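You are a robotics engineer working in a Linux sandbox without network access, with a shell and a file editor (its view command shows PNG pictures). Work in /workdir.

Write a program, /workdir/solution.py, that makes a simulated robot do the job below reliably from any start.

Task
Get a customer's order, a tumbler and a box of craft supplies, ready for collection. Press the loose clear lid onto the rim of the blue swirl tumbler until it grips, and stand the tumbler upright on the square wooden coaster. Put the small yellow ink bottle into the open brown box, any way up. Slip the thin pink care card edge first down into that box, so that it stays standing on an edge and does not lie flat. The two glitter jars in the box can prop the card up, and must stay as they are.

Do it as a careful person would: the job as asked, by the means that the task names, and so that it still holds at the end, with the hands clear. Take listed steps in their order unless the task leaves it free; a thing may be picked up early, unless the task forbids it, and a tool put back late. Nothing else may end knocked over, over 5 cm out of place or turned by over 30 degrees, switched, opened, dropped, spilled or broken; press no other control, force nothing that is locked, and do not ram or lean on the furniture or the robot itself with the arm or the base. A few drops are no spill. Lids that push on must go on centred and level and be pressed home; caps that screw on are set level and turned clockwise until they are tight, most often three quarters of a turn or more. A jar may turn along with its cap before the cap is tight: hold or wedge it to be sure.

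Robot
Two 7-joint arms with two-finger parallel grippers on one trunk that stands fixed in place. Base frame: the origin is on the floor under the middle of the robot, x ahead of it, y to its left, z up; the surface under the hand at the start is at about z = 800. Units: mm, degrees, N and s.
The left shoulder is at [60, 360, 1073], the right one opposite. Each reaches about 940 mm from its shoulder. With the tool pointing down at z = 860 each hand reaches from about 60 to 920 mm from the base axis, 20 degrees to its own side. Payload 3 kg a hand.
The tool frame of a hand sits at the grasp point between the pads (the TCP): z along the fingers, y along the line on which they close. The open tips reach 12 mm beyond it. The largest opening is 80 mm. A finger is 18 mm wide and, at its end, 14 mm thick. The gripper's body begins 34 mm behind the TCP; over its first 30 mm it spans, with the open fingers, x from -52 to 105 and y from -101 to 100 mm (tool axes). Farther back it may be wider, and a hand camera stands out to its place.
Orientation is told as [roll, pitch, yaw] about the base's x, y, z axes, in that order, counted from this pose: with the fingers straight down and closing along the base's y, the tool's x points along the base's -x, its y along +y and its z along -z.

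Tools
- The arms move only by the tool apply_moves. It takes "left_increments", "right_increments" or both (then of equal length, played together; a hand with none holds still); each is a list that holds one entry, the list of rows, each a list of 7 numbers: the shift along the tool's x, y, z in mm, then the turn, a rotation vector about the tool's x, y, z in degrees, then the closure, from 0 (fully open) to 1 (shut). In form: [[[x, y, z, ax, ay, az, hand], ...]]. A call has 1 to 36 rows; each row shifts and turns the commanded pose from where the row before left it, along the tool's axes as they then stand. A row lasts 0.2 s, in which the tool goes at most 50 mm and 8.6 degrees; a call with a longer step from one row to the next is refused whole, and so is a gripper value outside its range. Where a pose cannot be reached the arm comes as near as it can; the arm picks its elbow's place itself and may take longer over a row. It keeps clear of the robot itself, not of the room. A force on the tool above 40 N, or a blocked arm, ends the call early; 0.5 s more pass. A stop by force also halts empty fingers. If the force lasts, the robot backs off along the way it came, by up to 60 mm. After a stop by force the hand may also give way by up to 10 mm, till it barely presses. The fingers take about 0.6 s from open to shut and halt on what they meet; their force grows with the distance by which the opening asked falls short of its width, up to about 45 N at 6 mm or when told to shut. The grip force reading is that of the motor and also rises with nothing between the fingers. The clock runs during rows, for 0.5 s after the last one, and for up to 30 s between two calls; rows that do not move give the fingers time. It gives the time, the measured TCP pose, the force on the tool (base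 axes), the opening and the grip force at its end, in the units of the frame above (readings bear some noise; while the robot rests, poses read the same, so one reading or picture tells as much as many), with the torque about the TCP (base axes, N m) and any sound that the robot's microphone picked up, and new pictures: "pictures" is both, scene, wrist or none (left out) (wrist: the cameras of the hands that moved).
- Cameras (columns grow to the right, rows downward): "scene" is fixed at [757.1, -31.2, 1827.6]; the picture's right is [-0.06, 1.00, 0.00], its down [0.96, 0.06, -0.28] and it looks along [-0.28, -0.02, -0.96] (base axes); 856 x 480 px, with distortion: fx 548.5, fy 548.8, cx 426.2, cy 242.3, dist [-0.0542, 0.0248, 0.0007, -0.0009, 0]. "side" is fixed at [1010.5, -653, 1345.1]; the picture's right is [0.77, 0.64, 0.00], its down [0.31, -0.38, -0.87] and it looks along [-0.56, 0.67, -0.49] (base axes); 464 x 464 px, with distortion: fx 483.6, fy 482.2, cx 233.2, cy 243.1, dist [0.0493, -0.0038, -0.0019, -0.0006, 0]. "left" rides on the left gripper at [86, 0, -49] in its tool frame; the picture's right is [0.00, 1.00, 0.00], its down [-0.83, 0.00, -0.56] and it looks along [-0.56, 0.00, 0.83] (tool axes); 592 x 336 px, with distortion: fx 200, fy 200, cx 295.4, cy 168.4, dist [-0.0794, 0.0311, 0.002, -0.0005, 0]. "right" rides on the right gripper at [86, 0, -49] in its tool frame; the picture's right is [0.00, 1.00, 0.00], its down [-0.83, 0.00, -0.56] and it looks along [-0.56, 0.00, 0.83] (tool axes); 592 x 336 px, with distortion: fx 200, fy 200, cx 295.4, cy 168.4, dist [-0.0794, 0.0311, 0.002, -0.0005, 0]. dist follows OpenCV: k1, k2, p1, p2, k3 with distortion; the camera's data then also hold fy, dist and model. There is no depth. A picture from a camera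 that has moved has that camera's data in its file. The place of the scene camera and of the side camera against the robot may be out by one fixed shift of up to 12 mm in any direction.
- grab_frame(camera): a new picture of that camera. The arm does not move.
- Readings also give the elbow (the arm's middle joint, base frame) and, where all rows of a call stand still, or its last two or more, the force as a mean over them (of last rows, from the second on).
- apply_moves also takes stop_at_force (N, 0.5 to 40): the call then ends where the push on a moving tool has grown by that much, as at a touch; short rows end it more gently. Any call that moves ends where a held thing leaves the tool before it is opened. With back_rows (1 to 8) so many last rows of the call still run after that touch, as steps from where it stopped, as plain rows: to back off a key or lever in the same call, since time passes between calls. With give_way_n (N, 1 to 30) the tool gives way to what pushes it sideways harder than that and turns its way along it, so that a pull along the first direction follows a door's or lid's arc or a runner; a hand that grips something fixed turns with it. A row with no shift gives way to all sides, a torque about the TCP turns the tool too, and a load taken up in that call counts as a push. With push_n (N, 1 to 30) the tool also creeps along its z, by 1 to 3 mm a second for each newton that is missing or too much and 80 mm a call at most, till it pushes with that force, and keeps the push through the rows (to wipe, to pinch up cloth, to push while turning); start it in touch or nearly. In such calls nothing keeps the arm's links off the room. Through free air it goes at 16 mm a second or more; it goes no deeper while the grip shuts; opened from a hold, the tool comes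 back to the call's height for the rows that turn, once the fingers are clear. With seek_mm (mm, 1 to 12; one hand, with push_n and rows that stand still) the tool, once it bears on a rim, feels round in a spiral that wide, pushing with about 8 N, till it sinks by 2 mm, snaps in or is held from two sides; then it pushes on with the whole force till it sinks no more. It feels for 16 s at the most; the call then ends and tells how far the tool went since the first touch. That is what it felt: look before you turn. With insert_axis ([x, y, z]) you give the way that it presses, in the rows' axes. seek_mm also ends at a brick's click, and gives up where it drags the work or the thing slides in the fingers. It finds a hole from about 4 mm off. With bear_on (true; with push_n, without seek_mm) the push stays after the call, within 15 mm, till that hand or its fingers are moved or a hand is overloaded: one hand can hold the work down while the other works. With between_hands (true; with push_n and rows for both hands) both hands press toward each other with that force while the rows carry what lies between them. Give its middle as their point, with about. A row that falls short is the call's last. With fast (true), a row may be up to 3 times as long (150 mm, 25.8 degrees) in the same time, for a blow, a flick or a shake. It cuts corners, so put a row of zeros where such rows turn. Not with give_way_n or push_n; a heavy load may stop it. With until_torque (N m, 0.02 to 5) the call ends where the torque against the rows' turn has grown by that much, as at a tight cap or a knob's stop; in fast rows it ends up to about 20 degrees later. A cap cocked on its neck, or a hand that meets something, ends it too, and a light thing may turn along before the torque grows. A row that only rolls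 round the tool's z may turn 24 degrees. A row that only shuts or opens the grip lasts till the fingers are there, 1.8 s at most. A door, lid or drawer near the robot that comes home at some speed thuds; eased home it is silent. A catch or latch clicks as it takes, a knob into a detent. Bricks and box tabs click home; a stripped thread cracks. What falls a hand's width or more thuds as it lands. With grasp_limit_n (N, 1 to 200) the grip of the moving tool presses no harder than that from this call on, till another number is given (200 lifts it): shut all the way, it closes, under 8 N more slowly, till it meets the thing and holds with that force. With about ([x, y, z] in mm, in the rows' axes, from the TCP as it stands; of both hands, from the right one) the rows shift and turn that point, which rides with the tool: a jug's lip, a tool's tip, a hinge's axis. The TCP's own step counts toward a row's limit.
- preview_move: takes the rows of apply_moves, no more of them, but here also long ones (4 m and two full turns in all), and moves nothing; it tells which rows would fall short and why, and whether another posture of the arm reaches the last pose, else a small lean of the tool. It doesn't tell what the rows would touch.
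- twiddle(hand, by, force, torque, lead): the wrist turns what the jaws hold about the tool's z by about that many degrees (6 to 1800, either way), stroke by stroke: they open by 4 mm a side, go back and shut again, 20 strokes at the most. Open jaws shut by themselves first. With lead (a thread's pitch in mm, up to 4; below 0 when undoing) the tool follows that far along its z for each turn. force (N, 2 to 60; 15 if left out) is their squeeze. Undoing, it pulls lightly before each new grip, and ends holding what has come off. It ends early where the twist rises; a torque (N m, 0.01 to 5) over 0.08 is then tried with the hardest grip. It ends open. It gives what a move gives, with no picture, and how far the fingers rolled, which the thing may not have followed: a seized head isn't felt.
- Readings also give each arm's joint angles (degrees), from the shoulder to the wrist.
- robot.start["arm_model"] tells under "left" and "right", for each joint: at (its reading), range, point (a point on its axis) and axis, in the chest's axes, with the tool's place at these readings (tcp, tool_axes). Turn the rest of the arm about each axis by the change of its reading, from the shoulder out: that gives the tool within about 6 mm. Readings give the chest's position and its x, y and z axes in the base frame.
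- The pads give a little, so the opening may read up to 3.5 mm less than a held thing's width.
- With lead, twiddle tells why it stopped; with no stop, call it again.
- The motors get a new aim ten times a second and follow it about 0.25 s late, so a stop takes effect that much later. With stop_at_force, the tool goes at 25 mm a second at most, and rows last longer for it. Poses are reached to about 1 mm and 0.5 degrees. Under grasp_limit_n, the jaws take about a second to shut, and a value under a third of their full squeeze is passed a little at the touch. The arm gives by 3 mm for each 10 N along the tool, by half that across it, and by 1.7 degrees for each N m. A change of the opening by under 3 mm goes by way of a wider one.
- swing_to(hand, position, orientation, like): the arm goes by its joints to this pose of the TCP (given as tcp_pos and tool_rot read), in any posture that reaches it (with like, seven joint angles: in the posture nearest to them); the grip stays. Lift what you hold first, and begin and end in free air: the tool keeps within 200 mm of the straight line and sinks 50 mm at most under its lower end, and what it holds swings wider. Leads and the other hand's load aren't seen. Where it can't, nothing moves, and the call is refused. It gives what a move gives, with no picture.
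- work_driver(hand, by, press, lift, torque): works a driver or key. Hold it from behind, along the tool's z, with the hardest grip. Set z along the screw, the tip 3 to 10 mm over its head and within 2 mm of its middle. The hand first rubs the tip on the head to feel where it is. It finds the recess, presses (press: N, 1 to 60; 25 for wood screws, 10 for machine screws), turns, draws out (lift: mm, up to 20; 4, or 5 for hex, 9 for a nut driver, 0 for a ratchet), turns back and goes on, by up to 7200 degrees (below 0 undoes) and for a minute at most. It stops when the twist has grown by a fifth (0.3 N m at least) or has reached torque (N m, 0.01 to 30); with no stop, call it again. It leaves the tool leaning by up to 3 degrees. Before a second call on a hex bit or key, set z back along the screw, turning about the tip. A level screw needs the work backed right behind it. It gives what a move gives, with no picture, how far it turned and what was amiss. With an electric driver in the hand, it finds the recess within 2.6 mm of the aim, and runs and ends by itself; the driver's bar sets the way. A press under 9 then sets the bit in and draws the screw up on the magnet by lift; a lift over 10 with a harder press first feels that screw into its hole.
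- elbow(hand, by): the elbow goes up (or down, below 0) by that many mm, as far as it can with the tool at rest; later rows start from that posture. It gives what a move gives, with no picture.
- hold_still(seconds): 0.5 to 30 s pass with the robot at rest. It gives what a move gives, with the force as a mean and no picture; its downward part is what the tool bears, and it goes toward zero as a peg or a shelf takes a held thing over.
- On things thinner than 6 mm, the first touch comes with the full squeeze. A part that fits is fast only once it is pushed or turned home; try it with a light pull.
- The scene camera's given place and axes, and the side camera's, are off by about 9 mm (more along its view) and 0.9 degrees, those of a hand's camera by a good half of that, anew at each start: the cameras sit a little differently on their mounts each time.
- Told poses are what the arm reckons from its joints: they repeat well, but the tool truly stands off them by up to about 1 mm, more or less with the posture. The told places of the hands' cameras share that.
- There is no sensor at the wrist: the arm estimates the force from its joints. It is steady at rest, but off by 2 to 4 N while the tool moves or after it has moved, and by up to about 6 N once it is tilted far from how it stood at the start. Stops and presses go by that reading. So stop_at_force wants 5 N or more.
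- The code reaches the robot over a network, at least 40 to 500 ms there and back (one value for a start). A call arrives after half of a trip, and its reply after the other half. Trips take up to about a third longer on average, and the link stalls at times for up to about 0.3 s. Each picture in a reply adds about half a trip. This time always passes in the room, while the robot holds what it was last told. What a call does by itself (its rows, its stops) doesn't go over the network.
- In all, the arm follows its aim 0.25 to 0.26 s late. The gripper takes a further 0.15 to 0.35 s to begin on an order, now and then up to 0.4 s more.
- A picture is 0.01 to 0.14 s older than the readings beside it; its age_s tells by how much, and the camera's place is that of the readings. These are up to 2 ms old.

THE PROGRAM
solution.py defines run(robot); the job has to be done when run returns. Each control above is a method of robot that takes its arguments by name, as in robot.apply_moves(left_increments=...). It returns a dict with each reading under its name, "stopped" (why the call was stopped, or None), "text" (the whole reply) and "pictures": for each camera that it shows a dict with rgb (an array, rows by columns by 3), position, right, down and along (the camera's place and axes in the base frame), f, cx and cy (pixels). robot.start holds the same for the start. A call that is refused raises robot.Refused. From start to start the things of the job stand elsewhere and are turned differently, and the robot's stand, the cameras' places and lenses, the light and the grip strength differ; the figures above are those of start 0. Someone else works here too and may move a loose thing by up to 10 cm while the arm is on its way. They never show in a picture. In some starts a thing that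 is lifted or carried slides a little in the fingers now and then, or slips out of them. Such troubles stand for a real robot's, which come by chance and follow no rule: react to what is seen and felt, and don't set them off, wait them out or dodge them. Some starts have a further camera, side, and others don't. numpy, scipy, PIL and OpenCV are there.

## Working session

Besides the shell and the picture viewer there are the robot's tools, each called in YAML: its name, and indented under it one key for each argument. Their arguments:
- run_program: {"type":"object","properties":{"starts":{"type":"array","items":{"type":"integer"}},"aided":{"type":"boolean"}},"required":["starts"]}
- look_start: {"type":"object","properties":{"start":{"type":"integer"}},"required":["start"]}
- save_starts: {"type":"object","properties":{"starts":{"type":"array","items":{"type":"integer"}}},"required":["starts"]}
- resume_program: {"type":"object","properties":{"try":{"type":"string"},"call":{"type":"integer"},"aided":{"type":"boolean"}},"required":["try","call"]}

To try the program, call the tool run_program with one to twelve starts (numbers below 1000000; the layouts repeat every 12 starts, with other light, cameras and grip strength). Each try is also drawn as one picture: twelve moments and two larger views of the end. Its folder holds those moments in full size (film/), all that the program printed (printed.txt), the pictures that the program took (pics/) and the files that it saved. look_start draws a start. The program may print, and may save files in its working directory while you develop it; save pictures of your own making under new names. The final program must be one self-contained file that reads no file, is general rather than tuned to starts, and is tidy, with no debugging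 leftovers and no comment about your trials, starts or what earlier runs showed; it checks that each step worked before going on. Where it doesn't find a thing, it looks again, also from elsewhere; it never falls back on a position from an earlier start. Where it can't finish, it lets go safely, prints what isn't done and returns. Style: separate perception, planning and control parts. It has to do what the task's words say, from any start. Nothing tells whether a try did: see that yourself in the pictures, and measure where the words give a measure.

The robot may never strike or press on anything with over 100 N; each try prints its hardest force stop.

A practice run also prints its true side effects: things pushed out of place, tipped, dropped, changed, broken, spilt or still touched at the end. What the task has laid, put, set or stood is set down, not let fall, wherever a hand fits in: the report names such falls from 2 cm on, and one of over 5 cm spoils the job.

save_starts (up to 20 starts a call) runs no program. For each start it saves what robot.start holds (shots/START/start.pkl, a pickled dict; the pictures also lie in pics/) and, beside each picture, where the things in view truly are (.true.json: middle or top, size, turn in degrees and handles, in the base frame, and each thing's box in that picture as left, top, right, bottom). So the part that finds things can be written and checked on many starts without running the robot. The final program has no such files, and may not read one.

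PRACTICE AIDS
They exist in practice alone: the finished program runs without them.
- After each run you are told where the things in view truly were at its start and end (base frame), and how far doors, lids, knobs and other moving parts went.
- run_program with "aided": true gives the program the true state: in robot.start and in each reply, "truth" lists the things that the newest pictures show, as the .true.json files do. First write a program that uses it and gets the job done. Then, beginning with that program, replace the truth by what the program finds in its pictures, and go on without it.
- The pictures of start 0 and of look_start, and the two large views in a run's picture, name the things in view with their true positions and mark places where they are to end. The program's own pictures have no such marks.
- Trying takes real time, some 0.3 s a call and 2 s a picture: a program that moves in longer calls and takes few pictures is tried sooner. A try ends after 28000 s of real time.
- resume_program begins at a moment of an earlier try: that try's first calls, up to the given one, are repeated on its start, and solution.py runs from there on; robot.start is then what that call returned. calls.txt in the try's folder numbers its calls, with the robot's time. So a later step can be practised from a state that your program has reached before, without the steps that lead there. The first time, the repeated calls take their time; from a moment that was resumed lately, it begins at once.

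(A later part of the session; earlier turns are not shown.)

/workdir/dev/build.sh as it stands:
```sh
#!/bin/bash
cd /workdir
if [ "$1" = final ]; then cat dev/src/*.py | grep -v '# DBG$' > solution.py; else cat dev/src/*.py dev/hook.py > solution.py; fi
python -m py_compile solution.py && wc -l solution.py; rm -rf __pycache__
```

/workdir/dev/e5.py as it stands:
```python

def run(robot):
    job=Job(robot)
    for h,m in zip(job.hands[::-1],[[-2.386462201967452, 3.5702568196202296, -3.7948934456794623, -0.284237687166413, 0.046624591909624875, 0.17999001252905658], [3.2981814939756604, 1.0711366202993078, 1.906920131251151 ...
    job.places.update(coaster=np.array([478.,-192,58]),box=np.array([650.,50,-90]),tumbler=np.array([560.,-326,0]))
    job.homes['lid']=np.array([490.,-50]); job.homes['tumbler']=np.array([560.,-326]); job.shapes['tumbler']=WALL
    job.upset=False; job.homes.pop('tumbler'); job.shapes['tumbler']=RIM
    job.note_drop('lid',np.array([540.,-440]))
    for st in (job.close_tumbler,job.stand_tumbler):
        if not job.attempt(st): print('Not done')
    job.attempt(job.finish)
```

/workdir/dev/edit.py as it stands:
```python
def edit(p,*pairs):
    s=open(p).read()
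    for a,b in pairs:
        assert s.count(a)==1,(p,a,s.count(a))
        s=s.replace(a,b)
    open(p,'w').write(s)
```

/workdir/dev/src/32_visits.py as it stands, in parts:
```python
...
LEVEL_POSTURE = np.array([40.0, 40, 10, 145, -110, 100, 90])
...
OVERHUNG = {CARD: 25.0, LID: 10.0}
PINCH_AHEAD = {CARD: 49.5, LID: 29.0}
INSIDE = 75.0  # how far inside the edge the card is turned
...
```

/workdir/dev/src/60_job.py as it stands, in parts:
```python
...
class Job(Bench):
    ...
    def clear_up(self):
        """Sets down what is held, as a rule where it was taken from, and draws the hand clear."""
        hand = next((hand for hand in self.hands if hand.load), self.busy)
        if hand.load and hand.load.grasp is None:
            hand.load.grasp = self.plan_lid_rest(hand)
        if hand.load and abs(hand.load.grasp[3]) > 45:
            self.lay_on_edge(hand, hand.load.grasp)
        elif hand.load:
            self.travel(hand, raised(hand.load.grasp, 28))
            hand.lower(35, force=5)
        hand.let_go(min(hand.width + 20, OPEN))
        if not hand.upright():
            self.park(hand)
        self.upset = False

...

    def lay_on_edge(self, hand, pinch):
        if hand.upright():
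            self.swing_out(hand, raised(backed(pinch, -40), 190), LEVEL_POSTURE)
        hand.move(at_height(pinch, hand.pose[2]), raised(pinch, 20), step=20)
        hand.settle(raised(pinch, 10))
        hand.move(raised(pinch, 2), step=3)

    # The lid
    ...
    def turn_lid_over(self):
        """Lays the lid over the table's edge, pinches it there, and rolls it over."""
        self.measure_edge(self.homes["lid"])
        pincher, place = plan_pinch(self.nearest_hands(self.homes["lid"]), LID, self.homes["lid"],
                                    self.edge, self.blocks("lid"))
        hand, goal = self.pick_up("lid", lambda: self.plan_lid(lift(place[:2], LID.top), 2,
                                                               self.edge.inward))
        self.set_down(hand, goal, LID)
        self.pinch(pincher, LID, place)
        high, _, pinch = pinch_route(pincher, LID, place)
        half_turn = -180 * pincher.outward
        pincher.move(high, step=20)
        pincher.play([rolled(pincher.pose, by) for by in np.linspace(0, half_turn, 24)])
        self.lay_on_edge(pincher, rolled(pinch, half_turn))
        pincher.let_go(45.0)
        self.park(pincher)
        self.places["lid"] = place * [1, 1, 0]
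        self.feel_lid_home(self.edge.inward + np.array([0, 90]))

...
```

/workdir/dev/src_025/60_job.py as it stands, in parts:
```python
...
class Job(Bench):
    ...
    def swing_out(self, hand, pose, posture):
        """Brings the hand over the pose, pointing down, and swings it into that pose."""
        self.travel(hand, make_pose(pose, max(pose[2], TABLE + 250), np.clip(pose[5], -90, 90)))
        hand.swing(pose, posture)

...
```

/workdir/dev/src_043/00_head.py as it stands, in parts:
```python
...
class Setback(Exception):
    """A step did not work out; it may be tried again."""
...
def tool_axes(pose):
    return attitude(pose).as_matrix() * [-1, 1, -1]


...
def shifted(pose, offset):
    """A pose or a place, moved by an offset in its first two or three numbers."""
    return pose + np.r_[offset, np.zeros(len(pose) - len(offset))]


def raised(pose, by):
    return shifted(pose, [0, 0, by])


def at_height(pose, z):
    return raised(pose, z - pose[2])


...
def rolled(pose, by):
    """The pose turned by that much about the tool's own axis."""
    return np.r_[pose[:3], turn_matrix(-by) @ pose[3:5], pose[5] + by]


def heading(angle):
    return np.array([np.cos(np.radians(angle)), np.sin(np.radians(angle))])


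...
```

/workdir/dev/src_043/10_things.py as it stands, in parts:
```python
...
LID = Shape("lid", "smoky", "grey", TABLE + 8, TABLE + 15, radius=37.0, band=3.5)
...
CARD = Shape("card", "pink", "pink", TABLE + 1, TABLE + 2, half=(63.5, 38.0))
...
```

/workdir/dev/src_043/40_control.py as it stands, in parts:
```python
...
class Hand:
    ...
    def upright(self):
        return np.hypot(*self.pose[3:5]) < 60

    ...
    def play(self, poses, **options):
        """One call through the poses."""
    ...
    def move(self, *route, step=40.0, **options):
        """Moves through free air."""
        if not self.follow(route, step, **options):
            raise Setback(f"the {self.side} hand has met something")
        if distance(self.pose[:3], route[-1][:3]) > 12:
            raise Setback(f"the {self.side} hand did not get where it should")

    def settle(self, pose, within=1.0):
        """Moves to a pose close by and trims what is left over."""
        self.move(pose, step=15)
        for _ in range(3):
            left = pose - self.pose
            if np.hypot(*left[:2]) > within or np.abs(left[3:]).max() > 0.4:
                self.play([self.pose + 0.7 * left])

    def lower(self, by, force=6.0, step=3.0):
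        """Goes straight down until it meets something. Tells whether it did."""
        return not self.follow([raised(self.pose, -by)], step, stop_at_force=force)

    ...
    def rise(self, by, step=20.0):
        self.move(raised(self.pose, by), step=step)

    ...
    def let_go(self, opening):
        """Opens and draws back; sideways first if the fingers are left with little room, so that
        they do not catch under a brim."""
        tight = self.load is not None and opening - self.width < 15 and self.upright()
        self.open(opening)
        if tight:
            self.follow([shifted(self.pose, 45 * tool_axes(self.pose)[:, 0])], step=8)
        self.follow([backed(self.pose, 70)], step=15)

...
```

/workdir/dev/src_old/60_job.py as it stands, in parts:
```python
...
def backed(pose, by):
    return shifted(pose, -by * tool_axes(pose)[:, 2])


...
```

View /workdir/runs/047_start105/film.png

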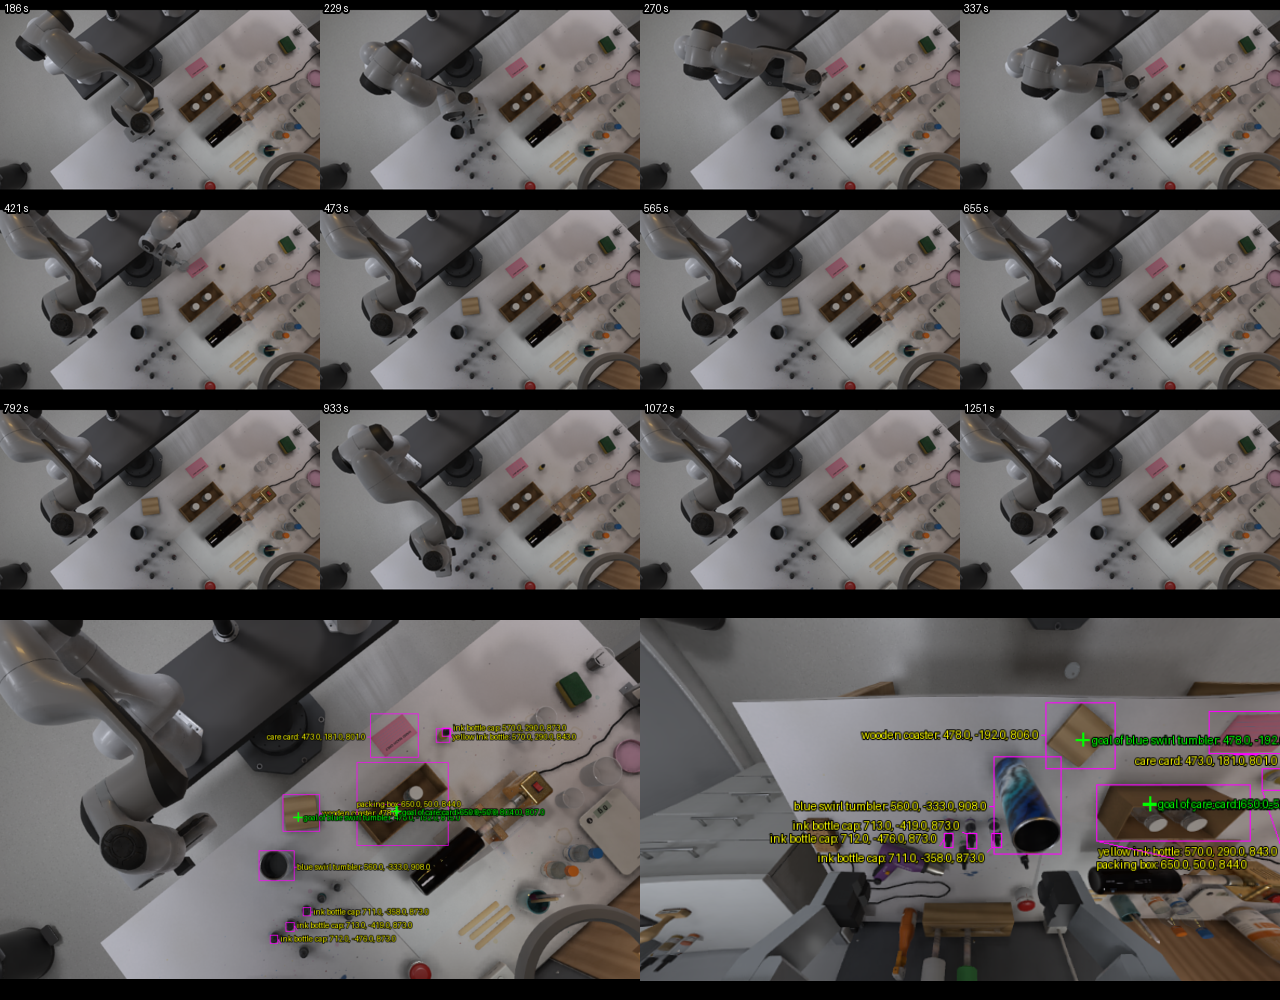

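```bash
cd /workdir/dev && python - <<'EOF'
from edit import edit
edit('src/32_visits.py',('PINCH_AHEAD = {CARD: 49.5, LID: 29.0}','PINCH_AHEAD = {CARD: 49.5, LID: 33.0}'))
edit('src/60_job.py',
('''    def lay_on_edge(self, hand, pinch):
        if hand.upright():
            self.swing_out(hand, raised(backed(pinch, -40), 190), LEVEL_POSTURE)
        hand.move(at_height(pinch, hand.pose[2]), raised(pinch, 20), step=20)
        hand.settle(raised(pinch, 10))
        hand.move(raised(pinch, 2), step=3)
''','''    def lay_on_edge(self, hand):
        """Lays a pinched thing back; a little farther out if the lower finger meets the table."""
        pinch = hand.load.grasp
        if hand.upright():
            self.swing_out(hand, raised(backed(pinch, -40), 190), LEVEL_POSTURE)
        hand.move(at_height(pinch, hand.pose[2]), raised(pinch, 30), step=20)
        for out in (0, 4):
            hand.settle(raised(backed(pinch, out), 22))
            hand.lower(20, force=8)
            if hand.pose[2] - pinch[2] < 8:
                return
            hand.rise(10)
        raise Setback(f"the {hand.load.name} does not come to lie on the table")
'''),
('self.lay_on_edge(hand, hand.load.grasp)','self.lay_on_edge(hand)'),
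('''        pincher.play([rolled(pincher.pose, by) for by in np.linspace(0, half_turn, 24)])
        self.lay_on_edge(pincher, rolled(pinch, half_turn))
''','''        pincher.play([rolled(pincher.pose, by) for by in np.linspace(0, half_turn, 24)])
        pincher.load.grasp = rolled(pinch, half_turn)
        self.lay_on_edge(pincher)
'''))
EOF
cd ..; dev/exp.sh dev/e5.py
```

```text
(no output)
```

resume_program:
  try: "043_start105"
  call: 114
  aided: true

```text
start 105: the program ran to its end; ended at 590 s after 230 calls; force stops 1, the hardest at 40 N; side effects: none; picture: runs/048_start105/film.png
truly, at the start (base frame, mm): blue swirl tumbler middle [560.0, -326.0, 908.0], turned 163.0 degrees; wooden coaster middle [478.0, -192.0, 806.0], turned -122.0 degrees; yellow ink bottle middle [570.0, 290.0, 843.0], turned 0.0 degrees; packing box middle [650.0, 50.0, 844.0], turned -90.0 degrees; care card middle [472.0, 180.0, 801.0], turned -93.0 degrees; gift carton top [650.0, 50.0, 804.0], turned -90.0 degrees; lid middle [650.0, 95.0, 887.0], turned -90.0 degrees; lid middle [650.0, 5.0, 887.0], turned -90.0 degrees; ink bottle cap middle [570.0, 290.0, 873.0], turned 0.0 degrees; glitter jar middle [650.0, 95.0, 847.0], turned -90.0 degrees; glitter jar middle [650.0, 5.0, 847.0], turned -90.0 degrees; tumbler lid middle [490.0, -50.0, 807.0], turned -90.0 degrees; turner arm middle [850.0, 145.0, 896.0], turned 90.0 degrees; black tumbler middle [850.0, 35.0, 895.0], turned 90.0 degrees; ink bottle cap middle [711.0, -301.0, 873.0], turned -71.0 degrees; ink bottle cap middle [711.0, -358.0, 873.0], turned -70.0 degrees
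truly, at the end (base frame, mm): blue swirl tumbler middle [478.0, -191.0, 920.0], turned 160.0 degrees; wooden coaster middle [478.0, -192.0, 806.0], turned -122.0 degrees; yellow ink bottle middle [570.0, 290.0, 843.0], turned 0.0 degrees; packing box middle [650.0, 50.0, 844.0], turned -90.0 degrees; care card middle [472.0, 180.0, 801.0], turned -93.0 degrees; gift carton top [650.0, 50.0, 804.0], turned -90.0 degrees; tumbler lid middle [478.0, -192.0, 1030.0], turned -105.0 degrees; ink bottle cap middle [570.0, 290.0, 873.0], turned 0.0 degrees; ink bottle cap middle [712.0, -476.0, 873.0], turned -106.0 degrees; ink bottle cap middle [713.0, -419.0, 873.0], turned -89.0 degrees; ink bottle cap middle [711.0, -358.0, 873.0], turned -70.0 degrees
truly, parts that move: drive socket turns from 0 (shut) to 360 (open) degrees: 0 at the start, 0 to 0 on the way, 0 at the end
[1] EVENT thud None
[58] Setback: the lid is not held by its brim.
```

```bash
cd /workdir; grep -n "limit" runs/048_start105/trace.txt | cut -c1-220; awk -F'[][]' '$2>=105 && $2<=175' runs/048_start105/trace.txt | cut -c1-170 | grep -v "true tumbler" | head -60
```

```text
69:[156]        apply_moves stopped: stopped in row 6 (right hand): the force on the tool passed its limit at 40 N (the readings are from after the stop); the commanded pose is now the measured one heard: None
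[111]       true lid [494. -50. 808. 150. 178.]  in left [-12.2  -0.3  19. ] w 60.2
[113]       true lid [493. -49. 827. 150. 178.]  in left [-11.9  -0.2  18. ] w 59.8
[114]       true lid [414. 124. 832.  60. 178.]  in left [-11.6   0.6  18.5] w 60.2
[114]    at left [413.5 141.2 845.4  -0.1 -20.  -90.2] [   6.    6.   27.  154.   56.   17. -111.]
[115]       true lid [413. 124. 810.  60. 178.]  in left [-11.4  -0.4  18.7] w 60.2
[115]        apply_moves stopped: stopped in row 9 (left hand): the force on the tool changed by as much as was asked; the commanded pose now lies on the row's line, as f
[116]       true lid [415. 125. 809.  56. 176.]  in left [-10.1   1.6  19.3] w 80.0
[118]    at left [ 334.8  101.4 1050.2    0.1    0.1  -69.9] [ -1. -38.  41. 149.  27.  64. -49.]
[125]       true lid [415. 125. 848.  56. 177.]  in left [-5.7  1.3 33.6] w 14.4
[126]       true lid [368. 108. 959.  56. 178.]  in left [-5.3  1.4 33.9] w 14.4
[127]       true lid [365. 119. 956. -16.   2.]  in left [-6.3  1.6 34.3] w 14.4
[128]       true lid [410. 136. 836. -16.   2.]  in left [-5.7  1.1 33.8] w 14.4
[129]       true lid [411. 136. 829. -16.   2.]  in left [-5.9  0.9 33.5] w 14.4
[130]       true lid [411. 136. 810. -16.   1.]  in left [-5.7  0.6 33.7] w 14.4
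[131]       true lid [411. 136. 808. -16.   4.]  in left [-6.   1.4 33.5] w 45.4
[135]    at right [409.9 117.1 856.9   0.2 -19.5  90. ] [ 35.  24.  18. 128.  20.  14. -57.]
[150]       true lid [413. 136. 808. -16.   4.]  in right [-12.2  -0.7  17.5] w 72.0
[152]       true lid [412. 136. 828. -16.   4.]  in right [-12.6   0.   17.1] w 72.0
[153]       true lid [ 501.  -49.  832. -111.    2.]  in right [-16.4   0.6  18.5] w 69.1
[153]    at right [479.3 -49.9 843.8   0.3 -20.    0.6] [ 48.  18. -14. 140. -45.   9.  78.]
[154]       true lid [ 501.  -49.  808. -112.    1.]  in right [-15.8   0.5  17.9] w 69.1
[154]        apply_moves stopped: stopped in row 11 (right hand): the force on the tool changed by as much as was asked; the commanded pose now lies on the row's line, as
[156]        apply_moves stopped: stopped in row 6 (right hand): the force on the tool passed its limit at 40 N (the readings are from after the stop); the commanded pose
[158]    at right [ 558.2 -331.2 1127.2    0.    -0.1    0.2] [ 56. -16. -48. 122. -13.  70.  13.]
[160]    see tumbler black 1017.0 (array([ 558.6, -331.8,    0. ]), 'q 0.95', 'err', array([-0.4, -0.8]))
[161]    at right [ 558.6 -332.2 1075.2   -0.1    0.    -0.3] [ 55. -13. -50. 127. -11.  62.  12.]
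[163]    see tumbler black 1017.0 (array([ 559. , -331.4,    0. ]), 'q 0.95', 'err', array([-0. , -0.4]))
[164]    at right [489.3 -50.  951.8   0.1   0.2   0.1] [ 64.   7. -28. 130.   5.  44.  32.]
[166]    see lid smoky 815.0 (array([501.4, -50. , -89.9]), 'q 0.81', 'err', array([ 0.4, -1. ]))
[167]    at right [501.3 -49.4 949.5   0.1   0.3   0.1] [ 67.   9. -32. 128.   8.  45.  30.]
[169]    see lid smoky 815.0 (array([502.4, -50.1, -89.9]), 'q 0.77', 'err', array([ 1.4, -1.1]))
[173]    refit lid [ 0.5  0.4 -0. ] q 0.85 shown 1.00 borne 0.85 err [ 1.8 -0.7]
```

```bash
cd /workdir/dev && python - <<'EOF'
from edit import edit
edit('src/40_control.py',('shifted(self.pose, 45 * tool_axes(self.pose)[:, 0])','shifted(self.pose, -45 * heading(self.pose[5]))'))
EOF
./build.sh; cat hook.py
```

```text
2155 solution.py


# ---- development hook ----
import pickle, traceback, builtins
np.set_printoptions(precision=1, suppress=True, linewidth=200)
_NAMES={'blue swirl tumbler':'tumbler','tumbler lid':'lid','wooden coaster':'coaster','yellow ink bottle':'bottle','packing box':'box','care card':'card'}
_out=open('trace.txt','w'); _true={}; _state={'n':0}; _views=[]
def print(*a):
    builtins.print('[%d]'%_state['n'],*a,file=_out,flush=True)
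    if a and str(a[0]).startswith(('Setback','Not done','EVENT')): builtins.print('[%d]'%_state['n'],*a)
class _Spy:
    def __init__(s,robot): s._r=robot; s.start=robot.start; s.Refused=robot.Refused; s.last=robot.start; s.see(robot.start,'start'); s.rel={}
    def see(s,r,name):
        if 'left_tcp_pos' in r: s.last=r
        for t in r.get('truth',[]):
            if t['name'] in _NAMES and 'centre' in t:
                k=_NAMES[t['name']]; now=np.array([*t['centre'],t['yaw'],t['tilt']],float); old=_true.get(k); _true[k]=now
                if old is not None and (distance(old[:3],now[:3])>1.5 or abs(wrap(old[3]-now[3]))>2 or abs(old[4]-now[4])>1):
                    rel=''
                    for side in ('left','right'):
                        p=np.r_[s.last[side+'_tcp_pos'],s.last[side+'_tool_rot']]
                        if distance(p[:3],now[:3])<130: rel+=f" in {side} {(now[:3]-p[:3])@tool_axes(p)} w {s.last[side+'_width']}"
                    print('      true',k,now,rel)
                    if distance(old[:2],now[:2])>25 and abs(old[2]-now[2])<2 and all(distance(s.last[side+'_tcp_pos'],now[:3])>40 and s.last[side+'_width']>75 or s.last[side+'_tcp_pos'][2]>now[2]+20 and s.last[side+'_width']>25 and k!='tumbler' for side in ('left','right')): print('EVENT moved',k,old,now,rel)
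        if r.get('stopped') or r.get('heard'): print('      ',name,'stopped:',r.get('stopped'),'heard:',r.get('heard'))
        if r.get('heard') not in (None,'snap') or 'leaves' in str(r.get('stopped')) or 'left the' in str(r.get('stopped')): print('EVENT',r.get('heard'),r.get('stopped'))
        if 'out of reach' in r.get('text',''): print('EVENT out of reach')
    def __getattr__(s,name):
        f=getattr(s._r,name)
        def call(**kw):
            r=f(**kw); _state['n']+=1; s.see(r,name)
            if 'seek_mm' in kw: print([l for l in r['text'].split('\n') if not l.startswith(('left','right','chest','time'))])
            return r
        return call
def _keep(view,shape,last,**k):
    p=dict(view.camera.picture); p['png']=cv2.imencode('.png',p.pop('rgb'))[1]
    _views.append(dict(n=_state['n'],shape=shape.name,cue=shape.cue,pic=p,last=last,true=dict(_true),clear=cv2.imencode('.png',view.clear)[1],position=view.camera.position,axes=view.camera.axes,**k))
_sight=Bench.sight
def _sight2(self,view,name):
    shape=self.shapes[name]; last=self.places[name].copy(); r=_sight(self,view,name); t=_true.get(name)
    print('   see',name,shape.cue,shape.top,None if r is None else (r.place, 'q %.2f'%r.quality,'err',None if t is None else r.place[:2]-t[:2]))
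    _keep(view,shape,last)
    return r
Bench.sight=_sight2
_refit=refit
def refit(view,shape,place):
    last=place.copy(); r=_refit(view,shape,place); t=_true.get(shape.name)
    print('   refit',shape.name,r.place-last, 'q %.2f shown %.2f borne %.2f'%(r.quality,r.shown,r.borne_out),'err',None if t is None else r.place[:2]-t[:2])
    _keep(view,shape,last,refit=True)
    return r
_pick=Bench.pick_out
def _pick2(self,name,views,least):
    r=_pick(self,name,views,least); t=_true.get(name)
    if name in self.dropped or not r:
        print('   pick',name,len(views),r and (self.shapes[name].cue,self.shapes[name].top,self.places[name]),'true',t)
        for v in (views if len(views)==3 else views[-1:]): _keep(v,self.shapes[name],None,search=True)
    return r
Bench.pick_out=_pick2
_travel=Bench.travel
def _travel2(self,hand,pose,*a,**k):
    _travel(self,hand,pose,*a,**k); print('   at',hand.side,hand.pose,hand.joints.round())
Bench.travel=_travel2
_run=run
def run(robot):
    try: _run(_Spy(robot))
    finally:
        print('END',{k:v for k,v in _true.items()}); pickle.dump(_views,open('views.pkl','wb'))
```

run_program:
  starts: [120,121,122,123,124,125,126,127,128,129,130,131]
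  aided: true

```text
start 120: the program ran to its end; ended at 503 s after 330 calls; force stops 0; side effects: ink yellow/cap was dropped, not set down; picture: runs/049_start120/film.png
truly, at the start (base frame, mm): blue swirl tumbler middle [591.0, -220.0, 908.0], turned 148.0 degrees; wooden coaster middle [719.0, -238.0, 806.0], turned -3.0 degrees; yellow ink bottle middle [670.0, 240.0, 843.0], turned 0.0 degrees; packing box middle [750.0, 0.0, 844.0], turned -90.0 degrees; care card middle [620.0, -3.0, 801.0], turned -179.0 degrees; gift carton top [750.0, 0.0, 804.0], turned -90.0 degrees; ink bottle cap middle [670.0, 240.0, 873.0], turned 0.0 degrees; lid middle [750.0, 45.0, 887.0], turned -90.0 degrees; ink bottle cap middle [815.0, -296.0, 873.0], turned -86.0 degrees; lid middle [750.0, -45.0, 887.0], turned -90.0 degrees; ink bottle cap middle [811.0, -351.0, 873.0], turned -71.0 degrees; glitter jar middle [750.0, 45.0, 847.0], turned -90.0 degrees; ink bottle cap middle [810.0, -408.0, 873.0], turned -70.0 degrees
truly, at the end (base frame, mm): blue swirl tumbler middle [718.0, -238.0, 920.0], turned 147.0 degrees; wooden coaster middle [719.0, -238.0, 806.0], turned -3.0 degrees; yellow ink bottle middle [766.0, 228.0, 814.0], turned 89.0 degrees; packing box middle [750.0, 0.0, 844.0], turned -90.0 degrees; care card middle [709.0, -1.0, 866.0], turned 180.0 degrees; gift carton top [750.0, 0.0, 804.0], turned -90.0 degrees; tumbler lid middle [718.0, -238.0, 1030.0], turned -91.0 degrees
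truly, parts that move: turner switch turns from -12 (shut) to 12 (open) degrees: -12 at the start, -12 to -12 on the way, -12 at the end; drive socket turns from 0 (shut) to 360 (open) degrees: 0 at the start, 0 to 0 on the way, 0 at the end
[145] EVENT thud, thud stopped in row 8 (left hand): the held thing left the tool; the commanded pose is now the measured one
[145] Setback: the bottle has slipped out of the hand.
[170] Setback: no way to reach the place was found.
[185] Setback: no way to reach the place was found.
[195] Setback: no way to reach the place was found.
[209] Setback: no way to reach the place was found.
[220] Setback: no way to reach the place was found.
[220] Not done: putting the ink bottle into the box.

start 121: the program ran to its end; ended at 410 s after 243 calls; force stops 0; side effects: none; picture: runs/049_start121/film.png
truly, at the start (base frame, mm): blue swirl tumbler middle [525.0, 62.0, 908.0], turned 29.0 degrees; wooden coaster middle [940.0, -269.0, 806.0], turned -126.0 degrees; yellow ink bottle middle [570.0, 290.0, 843.0], turned 0.0 degrees; packing box middle [650.0, 50.0, 844.0], turned -90.0 degrees; care card middle [470.0, 257.0, 801.0], turned 134.0 degrees; gift carton top [650.0, 50.0, 804.0], turned -90.0 degrees; ink bottle cap middle [715.0, -246.0, 873.0], turned -86.0 degrees; ink bottle cap middle [570.0, 290.0, 873.0], turned 0.0 degrees; lid middle [650.0, 5.0, 887.0], turned -90.0 degrees; ink bottle cap middle [711.0, -301.0, 873.0], turned -71.0 degrees; ink bottle cap middle [710.0, -358.0, 873.0], turned -70.0 degrees; white ink bottle middle [715.0, -246.0, 843.0], turned -86.0 degrees; tumbler lid middle [490.0, -50.0, 807.0], turned -90.0 degrees; teal ink bottle middle [711.0, -301.0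, 843.0], turned -71.0 degrees; glitter jar middle [650.0, 5.0, 847.0], turned -90.0 degrees; ink bottle cap middle [797.0, -273.0, 873.0], turned -89.0 degrees
truly, at the end (base frame, mm): blue swirl tumbler middle [940.0, -269.0, 920.0], turned -8.0 degrees; wooden coaster middle [940.0, -269.0, 806.0], turned -126.0 degrees; yellow ink bottle middle [649.0, 145.0, 847.0], turned 0.0 degrees; packing box middle [650.0, 50.0, 844.0], turned -90.0 degrees; care card middle [625.0, 52.0, 866.0], turned 2.0 degrees; ink bottle cap middle [712.0, -476.0, 873.0], turned -106.0 degrees; ink bottle cap middle [713.0, -419.0, 873.0], turned -90.0 degrees; ink bottle cap middle [710.0, -358.0, 873.0], turned -70.0 degrees
truly, parts that move: turner switch turns from -12 (shut) to 12 (open) degrees: -12 at the start, -12 to -12 on the way, -12 at the end; drive socket turns from 0 (shut) to 360 (open) degrees: 0 at the start, 0 to 0 on the way, 0 at the end; dial turns from 0 (shut) to 355 (open) degrees: 0 at the start, 0 to 0 on the way, 0 at the end

start 122: the program ran to its end; ended at 491 s after 347 calls; force stops 0; side effects: none; picture: runs/049_start122/film.png
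truly, at the start (base frame, mm): blue swirl tumbler middle [493.0, -403.0, 908.0], turned 43.0 degrees; wooden coaster middle [544.0, -240.0, 806.0], turned -9.0 degrees; yellow ink bottle middle [620.0, 240.0, 843.0], turned 0.0 degrees; packing box middle [700.0, 0.0, 844.0], turned -90.0 degrees; care card middle [490.0, 187.0, 801.0], turned -97.0 degrees; gift carton top [700.0, 0.0, 804.0], turned -90.0 degrees; lid middle [700.0, 45.0, 887.0], turned -90.0 degrees; ink bottle cap middle [620.0, 240.0, 873.0], turned 0.0 degrees; lid middle [700.0, -45.0, 887.0], turned -90.0 degrees; glitter jar middle [700.0, 45.0, 847.0], turned -90.0 degrees; glitter jar middle [700.0, -45.0, 847.0], turned -90.0 degrees; turner arm middle [900.0, 95.0, 896.0], turned 90.0 degrees; turner switch middle [900.0, 304.0, 941.0], turned to -12.0 degrees (shut -12.0, open 12.0); ink bottle cap middle [765.0, -296.0, 873.0], turned -86.0 degrees; ink bottle cap middle [761.0, -351.0, 873.0], turned -71.0 degrees; tumbler lid middle [540.0, -100.0, 807.0], turned -90.0 degrees
truly, at the end (base frame, mm): blue swirl tumbler middle [541.0, -241.0, 920.0], turned 43.0 degrees; wooden coaster middle [544.0, -240.0, 806.0], turned -9.0 degrees; yellow ink bottle middle [700.0, 94.0, 847.0], turned 0.0 degrees; packing box middle [700.0, 0.0, 844.0], turned -90.0 degrees; care card middle [674.0, 1.0, 866.0], turned 0.0 degrees; gift carton top [700.0, 0.0, 804.0], turned -90.0 degrees; tumbler lid middle [541.0, -241.0, 1030.0], turned -89.0 degrees
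truly, parts that move: turner switch turns from -12 (shut) to 12 (open) degrees: -12 at the start, -12 to -12 on the way, -12 at the end; drive socket turns from 0 (shut) to 360 (open) degrees: 0 at the start, 0 to 0 on the way, 0 at the end
[83] Setback: the lid does not go into the rim.
[226] EVENT moved card [490. 187. 801. -97.   0.] [546. 156. 801. -91.   0.]  in left [ 49.3 -60.9  25.3] w 30.0
[227] EVENT moved card [546. 156. 801. -91.   0.] [575. 141. 801. -86.   0.]  in left [ 60.4 -91.6  25.3] w 30.0
[228] Setback: the card has been moved.

start 123: the program ran to its end; ended at 401 s after 252 calls; force stops 0; side effects: none; picture: runs/049_start123/film.png
truly, at the start (base frame, mm): blue swirl tumbler middle [546.0, -286.0, 908.0], turned 21.0 degrees; wooden coaster middle [634.0, -449.0, 806.0], turned -140.0 degrees; yellow ink bottle middle [620.0, 190.0, 843.0], turned 0.0 degrees; packing box middle [700.0, -50.0, 844.0], turned -90.0 degrees; care card middle [505.0, 120.0, 801.0], turned 18.0 degrees; gift carton top [700.0, -50.0, 804.0], turned -90.0 degrees; ink bottle cap middle [620.0, 190.0, 873.0], turned 0.0 degrees; lid middle [700.0, -5.0, 887.0], turned -90.0 degrees; glitter jar middle [700.0, -5.0, 847.0], turned -90.0 degrees; lid middle [700.0, -95.0, 887.0], turned -90.0 degrees
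truly, at the end (base frame, mm): blue swirl tumbler middle [633.0, -450.0, 920.0], turned 20.0 degrees; wooden coaster middle [634.0, -449.0, 806.0], turned -140.0 degrees; yellow ink bottle middle [699.0, 45.0, 847.0], turned 0.0 degrees; packing box middle [700.0, -50.0, 844.0], turned -90.0 degrees; care card middle [675.0, -48.0, 866.0], turned -179.0 degrees; gift carton top [700.0, -50.0, 804.0], turned -90.0 degrees; tumbler lid middle [633.0, -449.0, 1030.0], turned -91.0 degrees
truly, parts that move: turner switch turns from -12 (shut) to 12 (open) degrees: -12 at the start, -12 to -12 on the way, -12 at the end; drive socket turns from 0 (shut) to 360 (open) degrees: 0 at the start, 0 to 0 on the way, 0 at the end
[80] Setback: the lid does not go into the rim.

start 124: the program ran to its end; ended at 373 s after 262 calls; force stops 0; side effects: none; picture: runs/049_start124/film.png
truly, at the start (base frame, mm): blue swirl tumbler middle [539.0, -324.0, 908.0], turned -177.0 degrees; wooden coaster middle [654.0, -236.0, 806.0], turned -85.0 degrees; yellow ink bottle middle [620.0, 290.0, 843.0], turned 0.0 degrees; packing box middle [700.0, 50.0, 844.0], turned -90.0 degrees; care card middle [560.0, 140.0, 801.0], turned -66.0 degrees; gift carton top [700.0, 50.0, 804.0], turned -90.0 degrees; ink bottle cap middle [620.0, 290.0, 873.0], turned 0.0 degrees; lid middle [700.0, 95.0, 887.0], turned -90.0 degrees; ink bottle cap middle [761.0, -301.0, 873.0], turned -71.0 degrees; ink bottle cap middle [761.0, -358.0, 873.0], turned -70.0 degrees; ink bottle cap middle [765.0, -246.0, 873.0], turned -86.0 degrees; lid middle [700.0, 5.0, 887.0], turned -90.0 degrees; ink bottle cap middle [763.0, -419.0, 873.0], turned -89.0 degrees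; glitter jar middle [700.0, 95.0, 847.0], turned -90.0 degrees; turner switch middle [900.0, 354.0, 941.0], turned to -12.0 degrees (shut -12.0, open 12.0); ink bottle cap middle [762.0, -476.0, 873.0], turned -106.0 degrees
truly, at the end (base frame, mm): blue swirl tumbler middle [655.0, -236.0, 920.0], turned -179.0 degrees; wooden coaster middle [654.0, -236.0, 806.0], turned -85.0 degrees; yellow ink bottle middle [699.0, 144.0, 847.0], turned 0.0 degrees; packing box middle [700.0, 50.0, 844.0], turned -90.0 degrees; care card middle [674.0, 67.0, 866.0], turned -179.0 degrees; gift carton top [700.0, 50.0, 804.0], turned -90.0 degrees; tumbler lid middle [655.0, -236.0, 1028.0], turned -92.0 degrees
truly, parts that move: turner switch turns from -12 (shut) to 12 (open) degrees: -12 at the start, -12 to -12 on the way, -12 at the end; drive socket turns from 0 (shut) to 360 (open) degrees: 0 at the start, 0 to 0 on the way, 0 at the end

start 125: the program ran to its end; ended at 360 s after 249 calls; force stops 1, the hardest at 40 N; side effects: none; picture: runs/049_start125/film.png
truly, at the start (base frame, mm): blue swirl tumbler middle [620.0, -150.0, 908.0], turned -90.0 degrees; wooden coaster middle [589.0, -285.0, 806.0], turned -29.0 degrees; yellow ink bottle middle [620.0, 290.0, 843.0], turned 0.0 degrees; packing box middle [700.0, 50.0, 844.0], turned -90.0 degrees; care card middle [519.0, 203.0, 801.0], turned 141.0 degrees; gift carton top [700.0, 50.0, 804.0], turned -90.0 degrees; ink bottle cap middle [761.0, -301.0, 873.0], turned -71.0 degrees; ink bottle cap middle [760.0, -358.0, 873.0], turned -70.0 degrees; ink bottle cap middle [765.0, -246.0, 873.0], turned -86.0 degrees; lid middle [700.0, 95.0, 887.0], turned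 -90.0 degrees; ink bottle cap middle [620.0, 290.0, 873.0], turned 0.0 degrees; ink bottle cap middle [763.0, -419.0, 873.0], turned -90.0 degrees; teal ink bottle middle [761.0, -301.0, 843.0], turned -71.0 degrees; blue ink bottle middle [760.0, -358.0, 843.0], turned -70.0 degrees; white ink bottle middle [765.0, -246.0, 843.0], turned -86.0 degrees; ink bottle cap middle [762.0, -476.0, 873.0], turned -106.0 degrees
truly, at the end (base frame, mm): blue swirl tumbler middle [586.0, -286.0, 920.0], turned -90.0 degrees; wooden coaster middle [589.0, -285.0, 806.0], turned -29.0 degrees; yellow ink bottle middle [702.0, 145.0, 847.0], turned 104.0 degrees; packing box middle [700.0, 50.0, 844.0], turned -90.0 degrees; care card middle [675.0, 46.0, 865.0], turned -2.0 degrees; gift carton top [700.0, 50.0, 804.0], turned -90.0 degrees; tumbler lid middle [587.0, -286.0, 1030.0], turned -91.0 degrees
truly, parts that move: drive socket turns from 0 (shut) to 360 (open) degrees: 0 at the start, 0 to 0 on the way, 0 at the end; turner switch turns from -12 (shut) to 12 (open) degrees: -12 at the start, -12 to -12 on the way, -12 at the end

start 126: the program ran to its end; ended at 436 s after 270 calls; force stops 0; side effects: none; picture: runs/049_start126/film.png
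truly, at the start (base frame, mm): blue swirl tumbler middle [499.0, -282.0, 908.0], turned -44.0 degrees; wooden coaster middle [650.0, -321.0, 806.0], turned -19.0 degrees; yellow ink bottle middle [620.0, 240.0, 843.0], turned 0.0 degrees; packing box middle [700.0, 0.0, 844.0], turned -90.0 degrees; care card middle [508.0, 241.0, 801.0], turned 143.0 degrees; gift carton top [700.0, 0.0, 804.0], turned -90.0 degrees; ink bottle cap middle [620.0, 240.0, 873.0], turned 0.0 degrees; lid middle [700.0, 45.0, 887.0], turned -90.0 degrees; glitter jar middle [700.0, 45.0, 847.0], turned -90.0 degrees; lid middle [700.0, -45.0, 887.0], turned -90.0 degrees; turner switch middle [900.0, 304.0, 941.0], turned to -12.0 degrees (shut -12.0, open 12.0); drive socket middle [900.0, 253.0, 896.0], turned to 0.0 degrees (shut 0.0, open 360.0); glitter jar middle [700.0, -45.0, 847.0], turned -90.0 degrees; ink bottle cap middle [765.0, -296.0, 873.0], turned -86.0 degrees; ink bottle cap middle [761.0, -351.0, 873.0], turned -71.0 degrees; turner arm middle [900.0, 95.0, 896.0], turned 90.0 degrees
truly, at the end (base frame, mm): blue swirl tumbler middle [648.0, -321.0, 920.0], turned -45.0 degrees; wooden coaster middle [650.0, -321.0, 806.0], turned -19.0 degrees; yellow ink bottle middle [701.0, 95.0, 847.0], turned 179.0 degrees; packing box middle [700.0, 0.0, 844.0], turned -90.0 degrees; care card middle [675.0, 1.0, 866.0], turned 1.0 degrees; tumbler lid middle [648.0, -321.0, 1030.0], turned -81.0 degrees
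truly, parts that move: turner switch turns from -12 (shut) to 12 (open) degrees: -12 at the start, -12 to -12 on the way, -12 at the end; drive socket turns from 0 (shut) to 360 (open) degrees: 0 at the start, 0 to 0 on the way, 0 at the end
[171] EVENT moved card [508. 241. 801. 143.   0.] [519. 176. 801. 142.   0.]  in left [-46.  -45.9  24.7] w 29.8
[173] Setback: the card has been moved.

start 127: the program ran to its end; ended at 451 s after 347 calls; force stops 0; side effects: none; picture: runs/049_start127/film.png
truly, at the start (base frame, mm): blue swirl tumbler middle [592.0, -340.0, 908.0], turned -3.0 degrees; wooden coaster middle [714.0, -461.0, 806.0], turned -164.0 degrees; yellow ink bottle middle [670.0, 190.0, 843.0], turned 0.0 degrees; packing box middle [750.0, -50.0, 844.0], turned -90.0 degrees; care card middle [552.0, 242.0, 801.0], turned -30.0 degrees; ink bottle cap middle [811.0, -401.0, 873.0], turned -71.0 degrees; ink bottle cap middle [815.0, -346.0, 873.0], turned -86.0 degrees; ink bottle cap middle [811.0, -458.0, 873.0], turned -70.0 degrees; ink bottle cap middle [813.0, -519.0, 873.0], turned -89.0 degrees; teal ink bottle middle [811.0, -401.0, 843.0], turned -71.0 degrees
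truly, at the end (base frame, mm): blue swirl tumbler middle [714.0, -461.0, 920.0], turned -3.0 degrees; wooden coaster middle [714.0, -461.0, 806.0], turned -164.0 degrees; yellow ink bottle middle [748.0, 46.0, 847.0], turned 0.0 degrees; packing box middle [750.0, -50.0, 844.0], turned -90.0 degrees; care card middle [708.0, -48.0, 867.0], turned 0.0 degrees; gift carton top [750.0, -50.0, 804.0], turned -90.0 degrees; tumbler lid middle [714.0, -461.0, 1030.0], turned -26.0 degrees
truly, parts that move: turner switch turns from -12 (shut) to 12 (open) degrees: -12 at the start, -12 to -12 on the way, -12 at the end; drive socket turns from 0 (shut) to 360 (open) degrees: 0 at the start, 0 to 0 on the way, 0 at the end
[69] EVENT thud stopped in row 12 (right hand): the held thing left the tool; the commanded pose is now the measured one
[69] Setback: the lid has slipped out of the hand.
[79] Setback: the fingers did not meet the lid.

start 128: the program ran to its end; ended at 413 s after 241 calls; force stops 0; side effects: none; picture: runs/049_start128/film.png
truly, at the start (base frame, mm): blue swirl tumbler middle [522.0, -212.0, 908.0], turned 37.0 degrees; wooden coaster middle [657.0, -447.0, 806.0], turned -123.0 degrees; yellow ink bottle middle [620.0, 240.0, 843.0], turned 0.0 degrees; packing box middle [700.0, 0.0, 844.0], turned -90.0 degrees; care card middle [513.0, 231.0, 801.0], turned -47.0 degrees; gift carton top [700.0, 0.0, 804.0], turned -90.0 degrees; ink bottle cap middle [620.0, 240.0, 873.0], turned 0.0 degrees; lid middle [700.0, 45.0, 887.0], turned -90.0 degrees; turner switch middle [900.0, 304.0, 941.0], turned to -12.0 degrees (shut -12.0, open 12.0); drive socket middle [900.0, 253.0, 896.0], turned to 0.0 degrees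 (shut 0.0, open 360.0); glitter jar middle [700.0, 45.0, 847.0], turned -90.0 degrees; lid middle [700.0, -45.0, 887.0], turned -90.0 degrees; turner arm middle [900.0, 95.0, 896.0], turned 90.0 degrees; mixing cup middle [765.0, 420.0, 833.0], turned -94.0 degrees; glitter jar middle [700.0, -45.0, 847.0], turned -90.0 degrees; cup turner middle [899.0, 183.0, 869.0], turned -90.0 degrees
truly, at the end (base frame, mm): blue swirl tumbler middle [659.0, -446.0, 920.0], turned 38.0 degrees; wooden coaster middle [657.0, -447.0, 806.0], turned -123.0 degrees; yellow ink bottle middle [702.0, 94.0, 847.0], turned 0.0 degrees; packing box middle [700.0, 0.0, 844.0], turned -90.0 degrees; care card middle [675.0, 0.0, 866.0], turned -180.0 degrees; tumbler lid middle [659.0, -447.0, 1030.0], turned -90.0 degrees
truly, parts that move: turner switch turns from -12 (shut) to 12 (open) degrees: -12 at the start, -12 to -12 on the way, -12 at the end; drive socket turns from 0 (shut) to 360 (open) degrees: 0 at the start, 0 to 0 on the way, 0 at the end

start 129: the program ran to its end; ended at 371 s after 251 calls; force stops 0; side effects: none; picture: runs/049_start129/film.png
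truly, at the start (base frame, mm): blue swirl tumbler middle [560.0, -326.0, 908.0], turned 163.0 degrees; wooden coaster middle [478.0, -192.0, 806.0], turned -122.0 degrees; yellow ink bottle middle [570.0, 290.0, 843.0], turned 0.0 degrees; packing box middle [650.0, 50.0, 844.0], turned -90.0 degrees; care card middle [472.0, 180.0, 801.0], turned -93.0 degrees; gift carton top [650.0, 50.0, 804.0], turned -90.0 degrees; lid middle [650.0, 95.0, 887.0], turned -90.0 degrees; ink bottle cap middle [570.0, 290.0, 873.0], turned 0.0 degrees; lid middle [650.0, 5.0, 887.0], turned -90.0 degrees; ink bottle cap middle [711.0, -358.0, 873.0], turned -70.0 degrees; ink bottle cap middle [711.0, -301.0, 873.0], turned -71.0 degrees; glitter jar middle [650.0, 95.0, 847.0], turned -90.0 degrees; turner switch middle [850.0, 354.0, 941.0], turned to -12.0 degrees (shut -12.0, open 12.0); ink bottle cap middle [713.0, -419.0, 873.0], turned -89.0 degrees; ink bottle cap middle [715.0, -246.0, 873.0], turned -86.0 degrees; ink bottle cap middle [712.0, -476.0, 873.0], turned -106.0 degrees
truly, at the end (base frame, mm): blue swirl tumbler middle [477.0, -191.0, 920.0], turned 163.0 degrees; wooden coaster middle [478.0, -192.0, 806.0], turned -122.0 degrees; yellow ink bottle middle [652.0, 145.0, 847.0], turned 105.0 degrees; packing box middle [650.0, 50.0, 844.0], turned -90.0 degrees; care card middle [626.0, 51.0, 866.0], turned 1.0 degrees; tumbler lid middle [476.0, -191.0, 1030.0], turned -90.0 degrees; ink bottle cap middle [712.0, -476.0, 873.0], turned -106.0 degrees; ink bottle cap middle [713.0, -419.0, 873.0], turned -89.0 degrees
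truly, parts that move: turner switch turns from -12 (shut) to 12 (open) degrees: -12 at the start, -12 to -12 on the way, -12 at the end; drive socket turns from 0 (shut) to 360 (open) degrees: 0 at the start, 0 to 0 on the way, 0 at the end

start 130: the program ran to its end; ended at 375 s after 265 calls; force stops 0; side effects: none; picture: runs/049_start130/film.png
truly, at the start (base frame, mm): blue swirl tumbler middle [540.0, -373.0, 908.0], turned -26.0 degrees; wooden coaster middle [547.0, -171.0, 806.0], turned 93.0 degrees; yellow ink bottle middle [620.0, 290.0, 843.0], turned 0.0 degrees; packing box middle [700.0, 50.0, 844.0], turned -90.0 degrees; care card middle [552.0, 122.0, 801.0], turned -45.0 degrees; gift carton top [700.0, 50.0, 804.0], turned -90.0 degrees; lid middle [700.0, 95.0, 887.0], turned -90.0 degrees; ink bottle cap middle [620.0, 290.0, 873.0], turned 0.0 degrees; lid middle [700.0, 5.0, 887.0], turned -90.0 degrees; glitter jar middle [700.0, 95.0, 847.0], turned -90.0 degrees; glitter jar middle [700.0, 5.0, 847.0], turned -90.0 degrees; turner switch middle [900.0, 354.0, 941.0], turned to -12.0 degrees (shut -12.0, open 12.0); turner arm middle [900.0, 145.0, 896.0], turned 90.0 degrees; drive socket middle [900.0, 303.0, 896.0], turned to 0.0 degrees (shut 0.0, open 360.0); black tumbler middle [900.0, 34.0, 895.0], turned 90.0 degrees; cup turner middle [899.0, 233.0, 869.0], turned -90.0 degrees
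truly, at the end (base frame, mm): blue swirl tumbler middle [546.0, -171.0, 920.0], turned -26.0 degrees; wooden coaster middle [547.0, -171.0, 806.0], turned 93.0 degrees; yellow ink bottle middle [701.0, 146.0, 847.0], turned 104.0 degrees; packing box middle [700.0, 50.0, 844.0], turned -90.0 degrees; care card middle [675.0, 51.0, 865.0], turned -179.0 degrees; tumbler lid middle [546.0, -171.0, 1030.0], turned -90.0 degrees
truly, parts that move: turner switch turns from -12 (shut) to 12 (open) degrees: -12 at the start, -12 to -12 on the way, -12 at the end; drive socket turns from 0 (shut) to 360 (open) degrees: 0 at the start, 0 to 0 on the way, 0 at the end

start 131: the program ran to its end; ended at 458 s after 325 calls; force stops 0; side effects: none; picture: runs/049_start131/film.png
truly, at the start (base frame, mm): blue swirl tumbler middle [679.0, -314.0, 908.0], turned 75.0 degrees; wooden coaster middle [602.0, -178.0, 806.0], turned -155.0 degrees; yellow ink bottle middle [620.0, 290.0, 843.0], turned 0.0 degrees; packing box middle [700.0, 50.0, 844.0], turned -90.0 degrees; care card middle [570.0, 119.0, 801.0], turned 107.0 degrees; gift carton top [700.0, 50.0, 804.0], turned -90.0 degrees; ink bottle cap middle [620.0, 290.0, 873.0], turned 0.0 degrees; lid middle [700.0, 95.0, 887.0], turned -90.0 degrees; lid middle [700.0, 5.0, 887.0], turned -90.0 degrees; glitter jar middle [700.0, 95.0, 847.0], turned -90.0 degrees; ink bottle cap middle [761.0, -301.0, 873.0], turned -71.0 degrees; ink bottle cap middle [761.0, -358.0, 873.0], turned -70.0 degrees; ink bottle cap middle [765.0, -246.0, 873.0], turned -86.0 degrees
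truly, at the end (base frame, mm): blue swirl tumbler middle [599.0, -178.0, 920.0], turned 76.0 degrees; wooden coaster middle [602.0, -178.0, 806.0], turned -155.0 degrees; yellow ink bottle middle [700.0, 146.0, 847.0], turned 104.0 degrees; packing box middle [700.0, 50.0, 844.0], turned -90.0 degrees; care card middle [675.0, 49.0, 865.0], turned 179.0 degrees; tumbler lid middle [599.0, -178.0, 1030.0], turned -89.0 degrees
truly, parts that move: turner switch turns from -12 (shut) to 12 (open) degrees: -12 at the start, -12 to -12 on the way, -12 at the end; drive socket turns from 0 (shut) to 360 (open) degrees: 0 at the start, 0 to 0 on the way, 0 at the end
[186] EVENT moved card [570. 119. 801. 107.   0.] [572.  22. 801. 106.   0.]  in left [  1.6 -97.7  25.4] w 30.0
[188] Setback: the card has been moved.
```

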